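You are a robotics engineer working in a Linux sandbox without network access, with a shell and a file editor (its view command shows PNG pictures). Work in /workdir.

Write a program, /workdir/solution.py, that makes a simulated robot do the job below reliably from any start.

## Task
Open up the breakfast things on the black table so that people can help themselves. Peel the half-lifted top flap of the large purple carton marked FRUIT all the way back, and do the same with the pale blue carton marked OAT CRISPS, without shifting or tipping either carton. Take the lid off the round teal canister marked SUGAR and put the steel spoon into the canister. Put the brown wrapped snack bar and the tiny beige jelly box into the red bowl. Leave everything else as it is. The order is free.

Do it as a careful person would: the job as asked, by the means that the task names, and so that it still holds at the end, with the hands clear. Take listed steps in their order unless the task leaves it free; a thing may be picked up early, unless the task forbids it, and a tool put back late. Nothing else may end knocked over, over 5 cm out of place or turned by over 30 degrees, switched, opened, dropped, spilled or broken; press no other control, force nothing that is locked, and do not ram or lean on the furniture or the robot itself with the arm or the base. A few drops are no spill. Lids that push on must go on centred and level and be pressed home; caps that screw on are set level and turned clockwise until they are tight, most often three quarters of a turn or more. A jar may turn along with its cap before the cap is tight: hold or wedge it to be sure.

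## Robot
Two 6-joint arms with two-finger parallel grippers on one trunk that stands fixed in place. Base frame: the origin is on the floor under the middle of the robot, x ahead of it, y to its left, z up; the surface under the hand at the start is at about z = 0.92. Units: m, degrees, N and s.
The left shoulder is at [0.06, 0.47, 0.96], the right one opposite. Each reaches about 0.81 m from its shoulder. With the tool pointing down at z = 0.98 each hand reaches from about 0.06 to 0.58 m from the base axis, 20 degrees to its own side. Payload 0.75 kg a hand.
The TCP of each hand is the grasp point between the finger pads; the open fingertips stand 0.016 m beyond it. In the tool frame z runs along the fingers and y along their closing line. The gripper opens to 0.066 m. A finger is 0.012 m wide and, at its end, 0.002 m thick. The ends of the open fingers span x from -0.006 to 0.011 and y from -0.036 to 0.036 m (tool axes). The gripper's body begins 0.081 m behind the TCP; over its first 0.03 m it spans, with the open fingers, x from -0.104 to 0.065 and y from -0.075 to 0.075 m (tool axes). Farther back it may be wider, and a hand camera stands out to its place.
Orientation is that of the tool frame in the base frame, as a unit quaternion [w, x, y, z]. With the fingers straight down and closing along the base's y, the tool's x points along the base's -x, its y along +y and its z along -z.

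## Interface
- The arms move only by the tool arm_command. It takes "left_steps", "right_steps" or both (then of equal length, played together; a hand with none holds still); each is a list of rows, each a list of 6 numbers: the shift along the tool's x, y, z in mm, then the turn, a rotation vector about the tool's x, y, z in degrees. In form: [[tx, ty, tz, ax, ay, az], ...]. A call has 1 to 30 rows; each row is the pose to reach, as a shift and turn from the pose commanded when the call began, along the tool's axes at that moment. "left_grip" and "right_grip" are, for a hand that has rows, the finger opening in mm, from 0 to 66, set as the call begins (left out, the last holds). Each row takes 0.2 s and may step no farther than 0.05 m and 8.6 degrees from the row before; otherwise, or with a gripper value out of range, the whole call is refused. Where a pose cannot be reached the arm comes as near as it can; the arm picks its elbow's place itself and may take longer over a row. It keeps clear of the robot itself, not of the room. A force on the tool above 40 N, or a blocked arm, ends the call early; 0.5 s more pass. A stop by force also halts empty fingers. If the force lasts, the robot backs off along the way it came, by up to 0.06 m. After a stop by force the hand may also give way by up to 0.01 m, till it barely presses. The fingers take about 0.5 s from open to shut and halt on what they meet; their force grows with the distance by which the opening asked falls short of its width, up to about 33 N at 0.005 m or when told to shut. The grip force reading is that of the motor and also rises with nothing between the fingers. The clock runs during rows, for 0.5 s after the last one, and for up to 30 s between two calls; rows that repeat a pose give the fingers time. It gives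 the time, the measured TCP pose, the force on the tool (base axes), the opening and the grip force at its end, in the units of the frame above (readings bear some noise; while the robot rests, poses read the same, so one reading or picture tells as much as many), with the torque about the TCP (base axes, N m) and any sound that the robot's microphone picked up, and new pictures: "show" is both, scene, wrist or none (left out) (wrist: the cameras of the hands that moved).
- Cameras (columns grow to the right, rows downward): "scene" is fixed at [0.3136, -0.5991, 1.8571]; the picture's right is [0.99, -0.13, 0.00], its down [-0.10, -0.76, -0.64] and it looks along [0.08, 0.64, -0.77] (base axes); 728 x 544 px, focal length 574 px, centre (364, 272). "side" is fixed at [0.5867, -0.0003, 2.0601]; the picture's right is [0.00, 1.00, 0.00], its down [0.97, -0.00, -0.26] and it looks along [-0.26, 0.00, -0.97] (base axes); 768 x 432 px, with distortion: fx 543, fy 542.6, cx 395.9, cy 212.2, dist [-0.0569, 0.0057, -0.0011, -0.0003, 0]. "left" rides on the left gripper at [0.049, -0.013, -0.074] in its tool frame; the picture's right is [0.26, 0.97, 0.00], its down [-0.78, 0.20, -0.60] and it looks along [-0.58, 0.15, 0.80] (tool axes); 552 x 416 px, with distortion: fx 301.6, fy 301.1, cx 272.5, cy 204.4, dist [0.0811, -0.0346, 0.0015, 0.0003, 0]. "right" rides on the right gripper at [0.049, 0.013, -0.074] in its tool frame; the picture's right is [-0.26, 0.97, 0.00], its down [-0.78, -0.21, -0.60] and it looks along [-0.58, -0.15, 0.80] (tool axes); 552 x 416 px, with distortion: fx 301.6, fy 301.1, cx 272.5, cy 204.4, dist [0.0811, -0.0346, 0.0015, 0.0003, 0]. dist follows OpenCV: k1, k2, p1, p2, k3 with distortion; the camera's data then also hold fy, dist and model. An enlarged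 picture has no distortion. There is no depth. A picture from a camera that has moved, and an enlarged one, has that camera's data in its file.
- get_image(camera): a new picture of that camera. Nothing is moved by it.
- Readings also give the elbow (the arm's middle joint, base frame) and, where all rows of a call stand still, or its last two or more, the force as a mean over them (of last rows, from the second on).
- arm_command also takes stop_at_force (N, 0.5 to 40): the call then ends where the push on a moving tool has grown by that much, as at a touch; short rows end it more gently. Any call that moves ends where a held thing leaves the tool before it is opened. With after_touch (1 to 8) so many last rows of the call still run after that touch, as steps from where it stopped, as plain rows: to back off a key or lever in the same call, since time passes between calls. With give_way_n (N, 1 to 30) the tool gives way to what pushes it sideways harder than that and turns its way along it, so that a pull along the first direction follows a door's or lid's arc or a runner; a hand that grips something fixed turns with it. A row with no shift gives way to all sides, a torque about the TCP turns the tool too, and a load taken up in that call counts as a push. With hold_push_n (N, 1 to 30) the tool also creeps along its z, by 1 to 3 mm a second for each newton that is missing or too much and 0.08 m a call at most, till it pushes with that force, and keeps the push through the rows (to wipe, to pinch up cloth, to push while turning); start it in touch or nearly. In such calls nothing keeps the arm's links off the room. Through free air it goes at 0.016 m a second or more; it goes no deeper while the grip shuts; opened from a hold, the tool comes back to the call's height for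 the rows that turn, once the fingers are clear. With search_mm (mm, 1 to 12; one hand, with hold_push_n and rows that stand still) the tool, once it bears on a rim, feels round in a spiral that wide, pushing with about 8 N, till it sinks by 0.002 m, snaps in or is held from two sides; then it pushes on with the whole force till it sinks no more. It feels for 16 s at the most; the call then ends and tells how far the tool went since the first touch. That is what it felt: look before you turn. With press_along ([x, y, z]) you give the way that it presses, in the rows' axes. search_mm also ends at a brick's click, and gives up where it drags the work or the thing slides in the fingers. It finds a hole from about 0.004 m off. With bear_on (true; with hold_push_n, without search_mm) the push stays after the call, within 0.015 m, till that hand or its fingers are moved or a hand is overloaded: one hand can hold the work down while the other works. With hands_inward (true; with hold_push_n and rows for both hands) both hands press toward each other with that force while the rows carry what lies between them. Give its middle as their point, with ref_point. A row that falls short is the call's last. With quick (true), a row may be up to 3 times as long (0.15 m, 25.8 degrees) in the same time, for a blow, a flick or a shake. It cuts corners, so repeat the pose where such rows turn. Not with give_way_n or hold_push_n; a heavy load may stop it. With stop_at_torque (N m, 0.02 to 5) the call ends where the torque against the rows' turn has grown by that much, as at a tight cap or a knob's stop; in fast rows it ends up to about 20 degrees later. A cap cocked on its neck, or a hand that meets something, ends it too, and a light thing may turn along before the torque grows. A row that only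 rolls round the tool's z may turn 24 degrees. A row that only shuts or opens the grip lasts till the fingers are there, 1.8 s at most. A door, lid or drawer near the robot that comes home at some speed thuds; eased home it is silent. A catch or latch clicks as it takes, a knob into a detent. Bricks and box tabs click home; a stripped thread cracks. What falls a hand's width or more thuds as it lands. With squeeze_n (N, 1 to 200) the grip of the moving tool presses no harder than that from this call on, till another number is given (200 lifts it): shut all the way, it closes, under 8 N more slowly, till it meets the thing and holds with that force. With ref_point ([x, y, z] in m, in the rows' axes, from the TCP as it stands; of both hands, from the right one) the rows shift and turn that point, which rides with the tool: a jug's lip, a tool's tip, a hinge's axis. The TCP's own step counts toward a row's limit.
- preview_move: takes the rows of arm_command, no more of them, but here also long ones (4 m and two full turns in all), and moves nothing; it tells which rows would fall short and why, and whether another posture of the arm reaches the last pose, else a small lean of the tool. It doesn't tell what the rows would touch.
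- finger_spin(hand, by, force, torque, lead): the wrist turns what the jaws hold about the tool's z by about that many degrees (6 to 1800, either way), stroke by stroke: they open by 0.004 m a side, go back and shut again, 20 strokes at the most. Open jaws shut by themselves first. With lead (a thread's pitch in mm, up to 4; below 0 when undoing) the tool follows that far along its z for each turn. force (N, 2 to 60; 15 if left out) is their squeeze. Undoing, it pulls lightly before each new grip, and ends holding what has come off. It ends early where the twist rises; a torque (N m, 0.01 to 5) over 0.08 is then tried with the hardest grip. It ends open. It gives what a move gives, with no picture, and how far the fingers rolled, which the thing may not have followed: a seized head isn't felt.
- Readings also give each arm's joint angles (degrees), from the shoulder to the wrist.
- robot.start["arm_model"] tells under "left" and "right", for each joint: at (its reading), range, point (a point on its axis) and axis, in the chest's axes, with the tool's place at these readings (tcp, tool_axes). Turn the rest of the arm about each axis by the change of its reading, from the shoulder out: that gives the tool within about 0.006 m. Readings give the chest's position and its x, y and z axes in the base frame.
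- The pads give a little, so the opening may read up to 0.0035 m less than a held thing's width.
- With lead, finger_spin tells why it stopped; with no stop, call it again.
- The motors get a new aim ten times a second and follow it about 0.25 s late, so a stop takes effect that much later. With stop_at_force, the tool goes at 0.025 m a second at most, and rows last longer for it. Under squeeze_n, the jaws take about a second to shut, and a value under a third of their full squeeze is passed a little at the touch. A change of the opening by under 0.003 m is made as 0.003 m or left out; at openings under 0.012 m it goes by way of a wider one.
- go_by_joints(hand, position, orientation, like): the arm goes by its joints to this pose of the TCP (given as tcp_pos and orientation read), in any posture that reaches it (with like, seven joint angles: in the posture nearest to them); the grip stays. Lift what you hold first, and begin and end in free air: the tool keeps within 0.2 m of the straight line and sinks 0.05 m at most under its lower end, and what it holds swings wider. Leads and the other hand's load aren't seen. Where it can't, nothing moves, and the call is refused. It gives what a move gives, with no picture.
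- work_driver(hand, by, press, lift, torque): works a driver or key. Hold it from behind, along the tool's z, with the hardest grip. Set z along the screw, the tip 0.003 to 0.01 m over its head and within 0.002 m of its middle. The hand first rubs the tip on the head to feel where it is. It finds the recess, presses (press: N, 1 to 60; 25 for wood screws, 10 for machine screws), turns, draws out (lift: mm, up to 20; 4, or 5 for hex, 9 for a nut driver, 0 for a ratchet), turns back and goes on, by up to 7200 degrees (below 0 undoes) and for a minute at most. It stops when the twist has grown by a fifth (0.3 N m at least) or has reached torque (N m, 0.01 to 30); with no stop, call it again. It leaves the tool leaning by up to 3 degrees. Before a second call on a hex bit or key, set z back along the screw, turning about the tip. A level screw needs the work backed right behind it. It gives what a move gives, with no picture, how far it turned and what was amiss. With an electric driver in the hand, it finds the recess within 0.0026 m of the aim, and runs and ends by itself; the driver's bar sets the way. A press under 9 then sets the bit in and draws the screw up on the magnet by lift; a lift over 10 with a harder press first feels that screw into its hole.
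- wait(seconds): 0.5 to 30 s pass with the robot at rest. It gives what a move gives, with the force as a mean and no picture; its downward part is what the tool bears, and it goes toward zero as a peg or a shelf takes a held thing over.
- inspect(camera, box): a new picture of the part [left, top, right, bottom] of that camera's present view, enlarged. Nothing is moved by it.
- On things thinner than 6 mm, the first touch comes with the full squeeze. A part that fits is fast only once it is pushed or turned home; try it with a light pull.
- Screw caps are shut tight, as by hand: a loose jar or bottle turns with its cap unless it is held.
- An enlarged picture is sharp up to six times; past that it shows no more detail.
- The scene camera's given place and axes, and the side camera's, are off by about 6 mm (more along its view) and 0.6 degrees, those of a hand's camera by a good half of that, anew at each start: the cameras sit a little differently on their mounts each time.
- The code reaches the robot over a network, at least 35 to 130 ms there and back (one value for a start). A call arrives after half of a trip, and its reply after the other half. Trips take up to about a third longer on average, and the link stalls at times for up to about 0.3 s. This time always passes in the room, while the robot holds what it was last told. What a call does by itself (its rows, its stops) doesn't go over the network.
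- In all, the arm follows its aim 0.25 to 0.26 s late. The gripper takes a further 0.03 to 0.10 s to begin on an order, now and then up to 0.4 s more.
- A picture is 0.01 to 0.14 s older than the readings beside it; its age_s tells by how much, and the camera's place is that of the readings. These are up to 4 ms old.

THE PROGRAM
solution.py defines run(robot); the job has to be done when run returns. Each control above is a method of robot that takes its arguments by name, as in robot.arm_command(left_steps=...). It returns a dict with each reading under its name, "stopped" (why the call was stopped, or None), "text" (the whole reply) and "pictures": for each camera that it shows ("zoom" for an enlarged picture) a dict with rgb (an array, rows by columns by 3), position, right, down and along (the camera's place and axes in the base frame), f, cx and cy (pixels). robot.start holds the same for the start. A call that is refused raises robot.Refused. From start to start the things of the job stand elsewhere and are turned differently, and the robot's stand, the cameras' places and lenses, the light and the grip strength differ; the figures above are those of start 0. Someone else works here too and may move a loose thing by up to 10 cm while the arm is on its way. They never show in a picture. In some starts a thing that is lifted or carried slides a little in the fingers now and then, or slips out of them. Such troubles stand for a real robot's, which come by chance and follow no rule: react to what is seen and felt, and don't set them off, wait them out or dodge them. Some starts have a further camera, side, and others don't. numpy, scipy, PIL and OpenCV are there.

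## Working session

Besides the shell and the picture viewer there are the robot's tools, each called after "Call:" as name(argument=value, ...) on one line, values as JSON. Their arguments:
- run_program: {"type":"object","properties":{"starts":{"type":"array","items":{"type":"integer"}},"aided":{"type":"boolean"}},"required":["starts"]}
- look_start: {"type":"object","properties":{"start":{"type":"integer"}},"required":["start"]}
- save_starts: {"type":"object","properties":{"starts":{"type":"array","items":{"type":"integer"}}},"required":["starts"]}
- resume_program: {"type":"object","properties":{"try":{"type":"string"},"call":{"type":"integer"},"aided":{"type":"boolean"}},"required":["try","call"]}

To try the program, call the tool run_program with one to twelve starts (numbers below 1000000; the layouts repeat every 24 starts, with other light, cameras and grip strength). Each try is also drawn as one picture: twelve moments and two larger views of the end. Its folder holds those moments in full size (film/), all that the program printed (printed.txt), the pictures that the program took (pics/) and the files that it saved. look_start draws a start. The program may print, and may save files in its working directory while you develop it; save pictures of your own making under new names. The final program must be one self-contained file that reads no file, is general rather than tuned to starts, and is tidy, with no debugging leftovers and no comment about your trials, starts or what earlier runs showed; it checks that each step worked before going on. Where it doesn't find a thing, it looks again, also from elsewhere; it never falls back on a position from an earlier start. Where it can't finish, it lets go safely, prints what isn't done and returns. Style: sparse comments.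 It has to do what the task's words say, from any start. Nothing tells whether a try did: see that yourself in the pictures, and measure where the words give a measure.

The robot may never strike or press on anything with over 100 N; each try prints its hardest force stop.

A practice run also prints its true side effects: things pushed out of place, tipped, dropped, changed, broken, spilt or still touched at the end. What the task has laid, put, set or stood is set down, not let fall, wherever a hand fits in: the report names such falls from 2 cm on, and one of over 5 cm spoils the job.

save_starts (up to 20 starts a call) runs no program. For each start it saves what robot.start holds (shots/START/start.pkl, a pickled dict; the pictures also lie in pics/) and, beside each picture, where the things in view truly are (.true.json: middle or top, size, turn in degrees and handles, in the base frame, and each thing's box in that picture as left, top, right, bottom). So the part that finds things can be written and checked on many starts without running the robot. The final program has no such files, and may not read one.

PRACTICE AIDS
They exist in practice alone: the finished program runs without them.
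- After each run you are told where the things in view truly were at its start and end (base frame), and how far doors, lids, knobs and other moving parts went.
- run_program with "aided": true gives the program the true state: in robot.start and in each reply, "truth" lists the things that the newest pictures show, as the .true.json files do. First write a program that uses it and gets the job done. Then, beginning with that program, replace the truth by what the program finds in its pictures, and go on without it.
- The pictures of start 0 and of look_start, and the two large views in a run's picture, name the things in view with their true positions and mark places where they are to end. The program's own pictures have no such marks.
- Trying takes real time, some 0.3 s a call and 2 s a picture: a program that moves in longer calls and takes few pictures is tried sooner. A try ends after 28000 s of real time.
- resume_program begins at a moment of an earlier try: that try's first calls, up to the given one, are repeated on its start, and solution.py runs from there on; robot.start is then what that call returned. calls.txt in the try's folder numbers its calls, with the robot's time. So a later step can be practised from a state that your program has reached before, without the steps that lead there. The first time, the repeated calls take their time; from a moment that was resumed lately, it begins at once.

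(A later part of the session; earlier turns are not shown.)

```bash
cd /workdir && ls && wc -l src/* && diff -r src dev/src_v4 | head -200
```

```text
__pycache__
dev
pics
runs
shots
solution.py
src
start0
view
  100 src/a_head.py
  115 src/b_things.py
  187 src/c_view.py
  111 src/d_find.py
   52 src/e_kinematics.py
  304 src/f_arm.py
  249 src/g_world.py
  227 src/h_plan.py
  394 src/i_job.py
 1739 total
diff -r src/d_find.py dev/src_v4/d_find.py
39c39
<                 area += np.clip(weight, -0.5, 1) * cv2.contourArea(view.hull(points)) / 256
---
>                 area += np.sign(weight) * cv2.contourArea(view.hull(points)) / 256
57c57
<         """How much better a fit is than the thing's known place, in the views that show both. Losses count double."""
---
>         """How much better a fit is than the thing's known place, in the views that show both."""
60,61c60
<         change = (new - old)[:, 0]
<         return np.minimum(change, 2 * change) @ weight / max(weight.sum(), 1e-9)
---
>         return (new - old)[:, 0] @ weight / max(weight.sum(), 1e-9)
diff -r src/g_world.py dev/src_v4/g_world.py
126c126
<         """Set a pushed flap to the angle at which it covers bare card, and its own edge and that of its tab show."""
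---
>         """Set a flap to the angle at which it covers bare card, and its own edge and that of its tab show."""
129c129
<         cards = [np.where(view.masks['beige'] | view.masks['brown'], 0.3 + 0.7 * view.table, -1) * 10 * view.pixel_size(carton.pos) ** 1.5
---
>         cards = [np.where(view.masks['beige'] | view.masks['brown'], 0.1 + 0.9 * view.table, -1) * 10 * view.pixel_size(carton.pos) ** 1.5
133,138c133,135
<             hinge, *edges = [each.world([(x, -half, z), (x, half, z)]) for x, z in each.flap_section()]
<             total = 0.5 * (each.flap > FLAP_OPEN - 4.5 * DEG)
<             for view, card, mask in zip(views, cards, masks):
<                 inner, outer = sorted(edges, key=lambda edge: cv2.contourArea(view.hull(np.vstack([hinge, edge]))))
<                 total += view.total(card, each.world(each.shells()[1])) + view.crease(outer, mask) + 0.6 * view.crease(inner, mask)
<             return total
---
>             edges = [each.world([(x, -half, z), (x, half, z)]) for x, z in each.flap_section()[1:]]
>             return sum(view.total(card, each.world(each.shells()[1])) + sum(view.crease(edge, mask) for edge in edges)
>                        for view, card, mask in zip(views, cards, masks))
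diff -r src/i_job.py dev/src_v4/i_job.py
23c23
<         self.shortfalls = {name: [] for name in CARTONS}  # of the flap's angle, after each push
---
>         self.deeper, self.slips = dict.fromkeys(CARTONS, 0.0), dict.fromkeys(CARTONS, 0)
34c34
<             return thing is not None and FLAP_OPEN - thing.flap < (3, 3, 9, 18)[min(self.full_pushes(name), 3)] * DEG
---
>             return thing is not None and thing.flap > FLAP_OPEN - (3 if self.deeper[name] < 0.0035 else 9) * DEG
164,167d163
<     def full_pushes(self, name):
<         """How often a flap was pushed nearly all the way. One that deeper pushes take no farther is at its stop."""
<         return sum(short < 18 * DEG for short in self.shortfalls[name])
< 
169,172c165,167
<         arm, shortfalls = self.arm, self.shortfalls[name]
<         if len(shortfalls) > 3:
<             raise Impasse(f'the flap of the {name} carton does not stay open')
<         slips, deeper = min(sum(short > 100 * DEG for short in shortfalls), 2), min(0.0022 * self.full_pushes(name), 0.003)
---
>         arm = self.arm
>         if self.slips[name] > 2:
>             raise Impasse(f'the flap of the {name} carton keeps slipping off the fingers')
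178c173
<         poses = flap_poses(arm, replace(carton, pos=carton.world(np.array([0.003, 0, -0.001]) * slips)), style)
---
>         poses = flap_poses(arm, replace(carton, pos=carton.world(np.array([0.003, 0, -0.001]) * self.slips[name])), style)
183d177
<         shortfalls.append(np.pi / 2)
189c183
<             left = z - x * np.tan(np.pi - FLAP_OPEN) + 0.0009 + deeper
---
>             left = z - x * np.tan(np.pi - FLAP_OPEN) + 0.0009 + min(self.deeper[name], 0.003)
198c192,195
<         shortfalls[-1] = FLAP_OPEN - self.things[name].flap
---
>         short = FLAP_OPEN - self.things[name].flap
>         self.slips[name] += short > 100 * DEG
>         if short < 18 * DEG:
>             self.deeper[name] += np.clip(x * short, 0.001, 0.0025)
```

```bash
cd /workdir && cat src/h_plan*
```

```text
# ---------------------------------------------------------------- plans

def stretch_cost(q):
    """A nearly straight arm moves less truly and feels less."""
    return max(0, 55 - q[2] / DEG) ** 2 / 900


def flap_tip(axes):
    """The foremost upper and lower corner of the fingertips while the shut hand lies on its side."""
    corners = [max(finger(0, side, [0]), key=lambda corner: axes[0] @ corner + abs(corner[1])) for side in (-1, 1)]
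    return sorted(corners, key=lambda corner: -axes[2] @ corner)


def flap_line(carton):
    """The way of the fingertips, as x and z from the hinge, and the hand's pitch. The flap rides up on them by its tuck tab,
    as a push nearer to the hinge would tip the carton, and they grow steeper so as not to lift it by the tab."""
    width = carton.size[0]
    return [(-width - 0.085, 0.06, 24), (-width - 0.025, 0.012, 14), (0.013 - width, 0.0125, 14), (0.018 - width, width - 0.023, 15),
            (-0.02, width - 0.012, 19), (-0.005, width - 0.0068, 24), (0.008, width - 0.0072, 28),
            (width - 0.027, width - 0.017, 29), (width - 0.016, 0.022, 31), (width - 0.022, 0.01, 33)]


def flap_poses(arm, carton, style):
    (y, azimuth), poses = style, []
    for x, z, pitch in flap_line(carton):
        axes = pointing(azimuth, pitch * DEG, arm.side * np.pi / 2)
        poses.append((carton.world([x + carton.size[0] / 2, y, z + carton.size[2]]) - axes @ flap_tip(axes)[0], axes))
    return poses


def flap_style(arm, carton):
    """Where along the flap the finger works, and from which side."""
    planner = copy(arm)
    planner.things = {**arm.things, carton.name: replace(carton, flap=FLAP_OPEN)}
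    side = np.sign(arm.shoulder[1] - carton.pos[1])
    options = [(3 * y + 0.2 * share + (y > 0.06), (y * side, arm.bearing(carton.pos) * share))
               for y, share in product((0.02, 0.04, 0.055, carton.size[1] * 0.38), (0, 0.35, 0.55, 0.7, 1))]

    def extra(style):
        path = [planner.solve(*pose) for pose in flap_poses(arm, carton, style)]
        cost = squeeze_cost(planner.clearance(path, hand_balls(0), (carton.name,)), 0.003, 0.02)
        return cost if cost == np.inf else cost + stretch_cost(path[-2])
    return cheapest(options, extra)[0]


def backed_off(pos, axes):
    """A pose higher up and farther back, in the plane between the jaws."""
    return pos + (UP - axes[2, 1] * axes[:, 1] - axes[:, 2]) * 0.036, axes


@dataclass
class Hold:
    """A way to take a thing: TCP and tool axes in its frame, the axes once the jaws have squared it up, and its width."""
    point: np.ndarray
    axes: np.ndarray
    squared: np.ndarray
    width: float

    def poses(self, thing):
        """The pose above the thing and the pose at it."""
        pose = thing.world(self.point), rot(2, thing.yaw) @ self.axes
        return backed_off(*pose), pose

    def placed(self, pos, axes):
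        return pos + axes @ self.point, axes @ self.squared

    def left(self, thing, pos, axes):
        """The thing as the tool leaves it at this pose."""
        frame = axes @ self.squared.T
        return replace(thing, pos=pos - frame @ self.point, yaw=np.arctan2(frame[1, 0], frame[0, 0]))

    def load(self, thing):
        points = np.vstack(thing.shells())
        points = points[::len(points) // 60 + 1]
        return (np.vstack([points, points * [0.5, 0.5, 1]]) - self.point) @ self.squared

    @property
    def opening(self):
        return min(WIDE, self.width + 0.028)


def span(size, point, axes):
    """How far the jaws must open to pass round a box on their way to this pose."""
    x, y, z = ((np.mgrid[-0.5:0.5:9j, -0.5:0.5:9j, 0:1:9j].reshape(3, -1).T * size - point) @ axes).T
    passed = (z < TIP_Z + 0.003) & (abs(x - TIP_X) < 0.012 + 0.348 * (TIP_Z - z))
    return 2 * (abs(y) - 0.094 * (TIP_Z - z))[passed].max()


def holds(thing, goal):
    """Ways to take a thing, each with a cost. The spots on it are given as cost, x and z."""
    tilts, skews, liked = np.arange(-44, 45, 11), [(0, 0)], 0
    if thing.name == 'lid':
        spots, floor = [(0, 0, 0.036)], 0.0265
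        ways = [(angle, 0.021, 0) for angle in range(0, 180, 20)]
    elif thing.name == 'spoon':
        spots, floor, ways = [(1.35, -0.045, 0.006), (0.75, -0.025, 0.008), (0.15, 0.005, 0.012), (2, 0.02, 0.015)], 0, [(0, 0.01, 0)]
        skews = [(0, 0), (-12, 0), (12, 0), (-22, 0), (22, 0), (0, -6), (0, 6)]
        if goal == 'canister':
            spots, tilts, liked = spots[:2], np.arange(-42, 1, 7), -25
    else:
        length, width, height = thing.size
        spots = [(3 * abs(side), side * length / 4, max(height - 0.014, height / 2)) for side in (0, -1, 1)]
        floor, tilts = 0.002, np.arange(-66, 67, 11)
        ways = [(0, width, 0.6 * (width > 0.04))] + [(90, length, 0.6)] * (length < 0.06)
        skews = list(product((0, -9, 9, -18, 18, -27, 27), (0, -8, 8, -18, 18)))
    options = []
    for (angle, width, base), flip, tilt, (twist, lean) in product(ways, (0, np.pi), tilts, skews):
        squared = rot(2, angle * DEG) @ rot(1, np.pi + tilt * DEG) @ rot(2, flip)
        axes = rot(2, twist * DEG) @ squared @ rot(0, lean * DEG)
        lowest = (np.vstack([finger(width, side, [0]) for side in (-1, 1)]) @ axes[2]).min()
        for cost, x, z in spots:
            point = [x, 0, z] - axes[:, 2] * (TIP_Z - min(0.011, z))
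            point[2] = max(point[2], floor - lowest)
            need = max(width, span(thing.size, point, axes)) if thing.name == 'jelly' else width
            if need < WIDE - 0.005:
                cost += base + ((tilt - liked) / 55) ** 2 + abs(twist) / 40 + abs(lean) / 20 + 200 * max(0, need - 0.054)
                options.append((cost, Hold(point, axes, squared, need)))
    return options


def bowl_floor(bowl, points):
    """Height of the bowl's inside under each point."""
    radius, height = PROFILES['bowl'][:-1].T
    return bowl.pos[2] + np.interp(norm((points - bowl.pos)[:, :2]) + 0.0035, radius, np.maximum(height + 0.003, 0.007))


def rests_in_bowl(thing, bowl, other):
    """Places for a thing in the bowl: in the middle, or beside what is there. Each is a cost and a way down."""
    if other:
        apart = (other.size[1] + thing.size[1]) / 2 + 0.003
        spots = [(other.yaw + flip, other.world([0, side * apart, 0])) for flip in (0, np.pi) for side in (-1, 1)]
    else:
        spots = [(yaw, bowl.pos) for yaw in np.arange(0, 360, 15) * DEG]
    options = []
    for yaw, pos in spots:
        points = replace(thing, pos=pos * [1, 1, 0], yaw=yaw).outline()
        pos = np.r_[pos[:2], (bowl_floor(bowl, points) - points[:, 2]).max() - 0.004 * bool(other and thing.name == 'jelly')]
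        options.append((15 * norm((pos - bowl.pos)[:2]), [(pos + UP * 0.06, rot(2, yaw)), (pos, rot(2, yaw))]))
    return options


def handle_gap(spoon, points):
    """Distance to the room that the fingers need on both sides of the spoon's handle."""
    return line_gap(points, spoon.world([(-0.055, 0, 0.01), (-0.02, 0, 0.01)])) - 0.028


def rests_on_table(arm, thing, goal, points, clutter):
    """The freest places on the table. A thing that is to go on to another goal has to be easy to take from there."""
    balls = [(0, height, PROFILES['lid'][0, 0]) for height in (0.005, 0.045, 0.2)]
    if thing.size:
        balls = [(share * thing.size[0], 0.01, 0.03) for share in (-0.35, 0, 0.35)] + [(-0.06 * (thing.name == 'spoon'), 0.085, 0.055)]
    crowding, cell = [], norm(points[0, 1] - points[0, 0])
    for _, height, radius in balls:
        disc = np.hypot(*np.mgrid[-7:8, -7:8]) * cell < radius + 0.011
        cost, centres = ndimage.correlate(clutter, 25 * disc / disc.sum()) * (height < 0.05), points.reshape(-1, 3) + UP * height
        for name, other in arm.things.items():
            if name != thing.name:
                gap = np.minimum(other.gap(centres), handle_gap(other, centres) if name == 'spoon' else 1)
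                gap = gap.reshape(clutter.shape) - radius
                cost = cost + 2 * np.clip(1 - gap / (0.05 if name == 'bowl' else 0.03), 0, 2) ** 2 + 99 * (gap < 0.008)
        crowding.append(cost)
    options, easy = [], sorted(holds(thing, goal), key=lambda option: option[0])[:12]

    def handy(laid):
        return any(arm.room(hold.poses(laid), hand_balls(hold.opening), ('table', thing.name)) > 0.007 for _, hold in easy)

    for yaw in np.arange(0, 360, 20) * DEG:
        frame = rot(2, yaw)
        cost = np.max([ndimage.shift(each, -ball[0] * frame[:2, 0] / cell, order=0, cval=99) for ball, each in zip(balls, crowding)], 0)
        cost += norm((points - thing.pos)[..., :2]) + 40 * np.maximum(0, norm(points - arm.shoulder) - 0.5)
        for _ in range(5):
            spot = points.reshape(-1, 3)[cost.argmin()]
            if cost.min() < 12 and (goal == 'table' or handy(replace(thing, pos=spot, yaw=yaw))):
                options.append((cost.min(), [(spot + UP * 0.06, frame), (spot, frame)]))
            cost[norm(points - spot) < 0.025] = 99
    return options


def rests_in_canister(canister):
    """Ways for the spoon to go in upright, with room on the side to which it may droop, and to end leaning on its tip."""
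    options, tip = [], np.array([SIZES['spoon'][0] / 2, 0, 0.012])
    for spin, side, lean in product(np.arange(0, 360, 15), (0, -45, 45, -90, 90, 180), (26, 18)):
        upright, away = rot(2, spin * DEG) @ rot(1, np.pi / 2), rot(2, (spin + 180 + side) * DEG)
        tips = canister.pos + UP * 0.165 + upright[:, 2] * 0.02, canister.pos + UP * 0.009 - away[:, 0] * 0.021
        frames = [turn(away[:, 1] * angle * DEG) @ upright for angle in (4, lean)]
        options.append((abs(side) / 400 + (26 - lean) / 50, [(point - axes @ tip, axes) for point, axes in zip(tips, frames)]))
    return options


def best_rest(arm, thing, hold, rests, touch):
    """The tool's poses above and at the best of the rests, and its cost."""
    load, hand = hold.load(thing), hand_balls(hold.width + 0.01)
    load = np.c_[load, np.zeros(len(load))]
    options = []
    for cost, way in rests:
        poses = [hold.placed(*pose) for pose in way]
        path = [arm.solve(*pose) for pose in poses]
        if all(q is not None for q in path):
            options.append((cost + 0.08 * abs(path[1][3]) + 0.03 * abs(path[1][5]) + 0.2 * norm(path[1] - path[0]) + stretch_cost(path[1]), poses))

    def extra(poses):
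        path = [arm.solve(*pose) for pose in poses_between(*poses, 3)]
        gap = min(arm.clearance(path, hand, touch[1:]), arm.clearance(path, load, touch) + 0.005)
        return squeeze_cost(gap, 0.002, 0.015) + 80 * arm.dip(*poses[1])
    return cheapest(options, extra)


def best_hold(arm, thing, rests, touch):
    """The best hold for taking a thing to one of the rests."""
    planner = copy(arm)
    planner.things = {name: other for name, other in arm.things.items() if name != thing.name}
    options = []
    for cost, hold in holds(thing, touch[0]):
        path = [arm.solve(*pose) for pose in hold.poses(thing)]
        if all(q is not None for q in path):
            options.append((cost + 0.08 * abs(path[1][3]) + 0.04 * abs(path[1][5]) + 0.2 * norm(path[1] - path[0]) + stretch_cost(path[1]), hold))
    least, own = min((cost for cost, _ in rests), default=0), ('table', thing.name, thing.inside)

    def extra(hold):
        poses = hold.poses(thing)
        squared = hold.left(thing, *poses[1]).outline()
        gaps = [other.gap(squared).min() + 0.005 for name, other in planner.things.items() if name not in own]
        cost = squeeze_cost(min(arm.room(poses_between(*poses, 2), hand_balls(hold.opening), own), *gaps), 0.003, 0.02)
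        return cost if cost == np.inf else cost + 80 * arm.dip(*poses[1]) + best_rest(planner, thing, hold, rests, touch)[1] - least
    return cheapest(options, extra)[0]
```

```bash
cd /workdir && cat src/i_job*
```

```text
# ---------------------------------------------------------------- the job

# Poses of the left hand to look from, as x, y, z, azimuth, pitch and roll; the right hand mirrors them.
SURVEY = [(0.21, 0.28, 1.22, -35, 80, 0), (0.32, 0.41, 1.24, -35, 70, 60), (0.36, 0.36, 1.23, 10, 75, 100)]
SEARCH = [(0.33, 0.17, 1.24, -45, 65, 0), (0.5, 0.33, 1.24, -15, 60, 0), (0.48, 0.42, 1.24, -5, 62, 80)]
UPWARD = np.array([0, -30, 75, 0, 30, 0]) * DEG  # the fingers show best against the ceiling
HANDS = {'bar': 'right', 'jelly': 'right', 'oat': 'right', 'fruit': 'left', 'lid': 'left', 'spoon': 'left'}
GOALS = {'bar': ('bowl', 'jelly'), 'jelly': ('bowl', 'bar'), 'lid': ('table',), 'spoon': ('canister',)}
TASKS = {'bar': 'snack bar into the bowl', 'jelly': 'jelly box into the bowl', 'oat': 'flap of the oat carton',
         'fruit': 'flap of the fruit carton', 'lid': 'lid off the canister onto the table', 'spoon': 'spoon into the canister'}
SQUEEZE = {'jelly': 2.5, 'bar': 14}
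ROUNDS, TRIES = 3, 6


class Job:
    def __init__(self, robot):
        self.robot, self.world = robot, World(robot)
        self.things, self.arms = self.world.things, self.world.arms
        self.arm, self.held, self.clutter, self.backdrop = self.arms['right'], None, None, []
        self.unsure, self.missed, self.spoon_in = set(), {}, False
        self.shortfalls = {name: [] for name in CARTONS}  # of the flap's angle, after each push

    def done(self, name):
        thing = self.things.get(name)
        if name == 'spoon':
            return self.spoon_in
        if name in self.unsure or self.held or self.mark(name) != name:
            return False
        if name == 'lid':
            return thing is None or not thing.inside
        if name in CARTONS:
            return thing is not None and FLAP_OPEN - thing.flap < (3, 3, 9, 18)[min(self.full_pushes(name), 3)] * DEG
        return thing is not None and thing.inside == 'bowl'

    def mark(self, name):
        """The thing to watch for a step: the lid counts as part of the canister until it has been lifted."""
        return 'canister' if name == 'lid' and self.things.get('canister', self.world.models['canister']).covered else name

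    def park(self, arm):
        if norm(arm.read - arm.home) > 0.2:
            arm.travel(arm.home + arm.error[:6])

    def use(self, arm):
        if arm is not self.arm:
            self.park(self.arm)
        self.arm = arm

    # Looking

    def study(self, views, names):
        found = self.world.study(views, names)
        self.unsure -= set(found)
        return found

    def snaps(self, *cameras):
        return [self.world.snap(name) for name in (*cameras, *self.world.fixed)]

    def tour(self, poses):
        """Views of the table from the fixed cameras and from both hands."""
        self.park(self.arm)
        views = self.snaps()
        for arm in [self.arm] if self.held else self.arms.values():
            self.use(arm)
            for x, y, z, azimuth, pitch, roll in poses:
                axes = pointing(azimuth * arm.side * DEG, pitch * DEG, roll * arm.side * DEG)
                arm.travel(arm.solve(np.array([x, y * arm.side, z]), axes))
                views.append(self.world.snap(arm.name))
        return views

    def survey(self):
        plain = []
        for arm in self.arms.values():
            self.use(arm)
            arm.travel(UPWARD)
            plain.append(self.world.snap(arm.name))
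        views = self.tour(SURVEY)
        for arm in self.arms.values():
            arm.find_lens([view for view in plain + views if view.camera is arm])
        names = set(COLOUR) - {'lid'}
        missing = names - set(self.study(views, names))
        if missing:
            self.study(self.tour(SEARCH), missing)
        self.clutter = points, clutter = self.world.clutter(views)
        for arm in self.arms.values():
            arm.clutter = points[(clutter > 0.5) & (points[..., 0] > 0.35), :2]  # nearer than this it is the floor

    def glance(self):
        """Let the fixed cameras tell whether anything has been moved."""
        before = {name: thing for name, thing in self.things.items() if not thing.inside and name not in self.unsure}
        self.world.study(self.snaps(), before)
        moved = {name for name, thing in before.items() if not thing.near(self.things[name])}
        self.unsure |= {name for name, thing in self.things.items() if moved & {name, thing.inside}}

    def look(self, name, may_be_hidden=False):
        """Make sure that a thing is still where it was. One that was missed and then found there again is just hard to see."""
        before, views = self.things[name], self.snaps(self.arm.name)
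        faint = name in self.missed and before.near(self.missed[name])
        if not self.study(views, [name]) and not faint and (not may_be_hidden or self.world.shown(before, views)):
            self.unsure.add(name)
            self.missed[name] = before
            raise Setback(f'the {name} is not in view')
        if not before.near(self.things[name]):
            for other in [each for each in self.things.values() if each.inside == name]:
                self.world.put(replace(other, pos=other.pos + self.things[name].pos - before.pos), 0.005)
            raise Setback(f'the {name} has moved')
        return views

    def face(self, thing, axes=None):
        """Bring the hand's camera to where it sees the whole thing, if possible with these tool axes."""
        arm, points = self.arm, thing.outline()
        choices = [(abs(pitch - 75) / 200 + abs(roll) / 1000, pointing(arm.bearing(thing.pos), pitch * DEG, roll * DEG))
                   for pitch in (35, 50, 65, 80) for roll in range(-150, 151, 50)]
        if axes is not None:
            choices = [(norm(turn_vector(each @ axes.T)) / 5, each) for each in [axes] + [each for _, each in choices]]
        arm.travel(arm.vantage(points[::len(points) // 30 + 1], choices, (thing.name, thing.inside)))

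    def find(self, name):
        """Look again for a thing whose place is in doubt: from close by, then from all around."""
        if name in self.things and name not in self.unsure:
            return
        last = self.things.get(name, self.world.models[name])
        if in_work_area(last.pos, 0.05):
            if norm(last.pos - self.arm.shoulder) > 0.72 and not self.held:
                self.use(min(self.arms.values(), key=lambda arm: norm(last.pos - arm.shoulder)))
            self.face(self.things.get(last.inside, last))
            if name in self.study(self.snaps(self.arm.name), [name, last.inside]):
                return
        if name not in (*LANDMARKS, *CARTONS):
            self.world.lose(last)
        if not any(self.study(self.tour(poses), [name]) for poses in (SURVEY, SEARCH)):
            self.unsure.discard(name)
            raise Impasse(f'the {name} was not found')

    def check_spoon(self):
        """Look into the canister, from several sides if need be, for a spoon that was last held near it."""
        pos = self.things['canister'].pos
        if 'spoon' in self.things or norm(self.world.models['spoon'].pos - pos) > 0.16:
            return
        self.things['canister'].with_spoon = True
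        mouth = replace(self.world.models['lid'], name='canister', covered=False, pos=pos + UP * 0.03)
        for roll in (0, 90, -90):
            self.face(mouth, pointing(self.arm.bearing(pos), 75 * DEG, roll * DEG) if roll else None)
            views = self.snaps(self.arm.name)
            self.spoon_in = bool(self.study(views, ['canister'])) and self.world.shows_handle(views[0])
            if self.spoon_in:
                return
        self.things['canister'].with_spoon = False

    def verify(self, name):
        """Settle all doubts about the things of a step and about those that may be in its way."""
        for vessel in set(GOALS.get(name, ())[:1]) - {'table'}:
            self.find(vessel)
        if name == 'spoon':
            self.check_spoon()
        if not self.done(name):
            self.find(self.mark(name))
        for other in sorted(self.unsure & set(self.things)):
            self.find(other)

    # The flaps

    def full_pushes(self, name):
        """How often a flap was pushed nearly all the way. One that deeper pushes take no farther is at its stop."""
        return sum(short < 18 * DEG for short in self.shortfalls[name])

    def open_flap(self, name, style):
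        arm, shortfalls = self.arm, self.shortfalls[name]
        if len(shortfalls) > 3:
            raise Impasse(f'the flap of the {name} carton does not stay open')
        slips, deeper = min(sum(short > 100 * DEG for short in shortfalls), 2), min(0.0022 * self.full_pushes(name), 0.003)
        arm.travel(arm.solve(*flap_poses(arm, self.things[name], style)[0]))
        self.look(name)
        arm.glide(*flap_poses(arm, self.things[name], style)[:2], 0.012)
        self.look(name)
        carton = self.things[name]
        poses = flap_poses(arm, replace(carton, pos=carton.world(np.array([0.003, 0, -0.001]) * slips)), style)
        arm.grip(0)
        arm.settle(poses[1], 0.003)
        self.world.pushed.add(name)
        self.unsure.add(name)
        shortfalls.append(np.pi / 2)
        for start, end in zip(poses[1:-2], poses[2:-1]):
            arm.glide(start, end, 0.0055)
        for _ in range(9):
            pos, axes = arm.pose
            x, _, z = carton.local(pos + axes @ flap_tip(axes)[1]) - np.multiply(carton.size, [0.5, 0, 1])
            left = z - x * np.tan(np.pi - FLAP_OPEN) + 0.0009 + deeper
            if left < 0.0007:
                break
            arm.nod(min(left, 0.0035))
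        self.things[name] = replace(carton, flap=FLAP_OPEN)
        arm.nod(-0.022)
        arm.line(arm.pose[0] + UP * 0.02 - axes[:, 2] * 0.03)
        arm.travel(arm.solve(*poses[0]))
        self.look(name)
        shortfalls[-1] = FLAP_OPEN - self.things[name].flap

    # Taking and putting

    def target(self, name):
        if self.mark(name) == name:
            return self.things[name]
        return replace(self.world.models[name], pos=self.things['canister'].pos + UP * LID_SEAT, inside='canister')

    def rests(self, arm, thing, goal):
        if goal == 'table':
            return rests_on_table(arm, thing, GOALS[thing.name][0], *self.clutter)
        if goal == 'canister':
            return rests_in_canister(self.things[goal])
        other = self.things.get(GOALS[thing.name][1])
        return rests_in_bowl(thing, self.things[goal], other if other and other.inside else None)

    def pick(self, name, hold):
        arm, mark = self.arm, self.mark(name)
        if name == 'spoon':
            self.face(self.things[name], hold.poses(self.things[name])[0][1])
            self.look(mark)
        arm.travel(arm.solve(*hold.poses(self.target(name))[0]))
        self.look(mark)
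        hover, grasp = hold.poses(self.target(name))
        arm.line(*hover)
        arm.glide(hover, poses_between(hover, grasp, 2)[1], 0.012)
        self.look(mark)
        thing = self.target(name)
        hover, grasp = hold.poses(thing)
        half = poses_between(hover, grasp, 2)[1]
        arm.line(*half, grip=hold.opening)
        short = arm.glide(half, grasp, 0.005, 0.005)
        if short > (0.025 if name == 'lid' else 0.008):  # a lid may sit askew
            raise Setback(f'something is in the way to the {name}')
        if name in ('lid', 'spoon') and not short:
            arm.sink(grasp[0][2] - 0.0005)
        hold = replace(hold, point=hold.point + UP * np.minimum(arm.pose[0] - grasp[0], 0.005))
        self.held, self.backdrop = (thing, hold), []
        if name == 'jelly':
            arm.grip(0, 1)
        if not self.holding():
            raise Setback(f'the fingers missed the {name}')
        arm.load = hold.load(thing)
        self.world.lose(thing)
        if name == 'lid':
            self.things['canister'].covered = False
        arm.line(arm.pose[0] + UP * 0.022, stride=0.008)
        arm.line(*hover, stride=0.015)

    def holding(self):
        """Shut the fingers and tell whether the thing is between them."""
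        name = self.held[0].name
        self.arm.grip(0, SQUEEZE.get(name, 200))
        return self.arm.opening > (0.0008 if name == 'spoon' else 0.012)

    def let_go(self, wider):
        self.unsure.add(self.mark(self.held[0].name))
        self.arm.load, self.held = None, None
        self.arm.grip(self.arm.opening + wider)

    def place(self, thing, hold):
        arm, name, goal = self.arm, thing.name, GOALS[thing.name][0]
        if goal == 'canister':
            views = self.snaps()
            self.backdrop = self.backdrop or views
            if not self.study(views, [goal]):
                self.unsure.add(goal)
        if goal != 'table':
            self.find(goal)
        way, _ = best_rest(arm, thing, hold, self.rests(arm, thing, goal), GOALS[name])
        if way is None:
            goal = 'table'
            way, _ = best_rest(arm, thing, hold, self.rests(arm, thing, goal), (goal,))
        if way is None:
            raise Impasse(f'there is no way to put the {name} down')
        above, rest = way
        low = poses_between(above, rest, int(norm(above[0] - rest[0]) / 0.024))[-2]
        vessel = self.things.get(goal)

        def updated(pose):
            return pose if vessel is None else (pose[0] + self.things[goal].pos - vessel.pos, pose[1])

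        arm.travel(arm.solve(*above))
        if vessel:
            views = self.look(goal, may_be_hidden=goal == 'canister')
            angle = self.world.spoon_turn(arm, hold, self.backdrop, views[1:])
            if abs(angle) > 14 * DEG:
                hold = replace(hold, squared=hold.squared @ rot(1, angle))
                self.held, arm.load = (thing, hold), hold.load(thing)
                raise Setback('the spoon has turned in the fingers')
        arm.line(*updated(above))
        blocked = arm.glide(updated(above), updated(low), 0.012, 0.009)
        if vessel:
            self.look(goal, may_be_hidden=goal == 'canister')
        if blocked or arm.glide(updated(low), updated(rest), 0.0045, 0.005) > (0.03 if vessel or name == 'spoon' else 0.008):
            points, clutter = self.clutter
            clutter[norm(points - hold.left(thing, *rest).pos) < 0.04] = 1
            raise Setback(f'something is in the way of the {name}')
        if not self.holding():
            raise Setback(f'the {name} has slipped')
        if goal == 'canister':
            self.world.lose(replace(thing, pos=vessel.pos))
        else:
            self.world.put(replace(hold.left(thing, *updated(rest)), inside=goal if vessel else ''))
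        self.let_go(0.016 if vessel else 0.028)
        arm.line(*backed_off(*arm.pose), stride=0.012)

    def put_back(self):
        """Set down what is held: where it was taken, or else straight below."""
        arm, (thing, hold) = self.arm, self.held
        hover, grasp = hold.poses(thing)
        if not self.insist(arm.travel, arm.solve(*hover)):
            grasp = np.r_[arm.pose[0][:2], grasp[0][2] - thing.pos[2] + TABLE], arm.pose[1]
        if self.held:
            self.safely(arm.glide, arm.pose, grasp, 0.006, 0.005)
            self.world.lose(hold.left(thing, *arm.pose))
            self.let_go(0.028)
            arm.withdraw()

    def recover(self):
        """After a setback: open the fingers if they have nothing to carry, and get clear."""
        arm = self.arm
        if self.held and (arm.load is None or not self.holding()):
            thing, hold = self.held
            if arm.load is not None:
                self.world.lose(hold.left(thing, *arm.pose))
            self.let_go(hold.opening - arm.opening)
        arm.withdraw()

    # The steps

    def plan(self, name):
        """Choose the arm for a step; returns what it has to move, and how. A thing in an awkward place first goes to a better one."""
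        arms = sorted(self.arms.values(), key=lambda arm: arm.name != HANDS[name])
        for goal, arm in product(dict.fromkeys([GOALS.get(name), ('table',)]), arms):
            if name in CARTONS:
                plan = flap_style(arm, self.things[name])
            else:
                plan = best_hold(arm, self.target(name), self.rests(arm, self.target(name), goal[0]), goal)
            if plan:
                self.use(arm)
                return name, plan
        if name == 'spoon' and 'lid' in self.things and handle_gap(self.things[name], self.things['lid'].outline()).min() < 0.01:
            return self.plan('lid')
        raise Impasse(f'neither arm can get at the {name}')

    def step(self, name):
        if not self.held:
            self.verify(name)
            if self.done(name):
                return
            (self.open_flap if name in CARTONS else self.pick)(*self.plan(name))
        if self.held:
            self.place(*self.held)
        self.verify(name)

    def safely(self, action, *arguments):
        """Do something; returns the trouble that ended it, if any."""
        try:
            action(*arguments)
        except (Setback, self.robot.Refused) as trouble:
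            print(f'Setback: {trouble}')
            return trouble

    def attempt(self, name):
        self.safely(self.use, self.arms[HANDS[name]])
        self.glance()
        for _ in range(TRIES):
            trouble = self.safely(self.step, name)
            if trouble:
                self.safely(self.recover)
            if self.done(name) or isinstance(trouble, Impasse):
                break
        if self.held:
            self.safely(self.put_back)

    def insist(self, action, *arguments):
        for _ in range(3):
            if not self.safely(action, *arguments):
                return True
            self.safely(self.recover)
        return False

    def run(self):
        if self.insist(self.survey):
            for name in list(HANDS) * ROUNDS:
                if not self.done(name) and (name != 'spoon' or self.done('lid')):
                    self.attempt(name)
        for self.arm in self.arms.values():
            self.insist(self.park, self.arm)
        left = [task for name, task in TASKS.items() if not self.done(name) or name not in (*self.things, 'spoon')]
        print(f'Not done: {", ".join(left)}.' if left else 'All done.')


def run(robot):
    Job(robot).run()
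```

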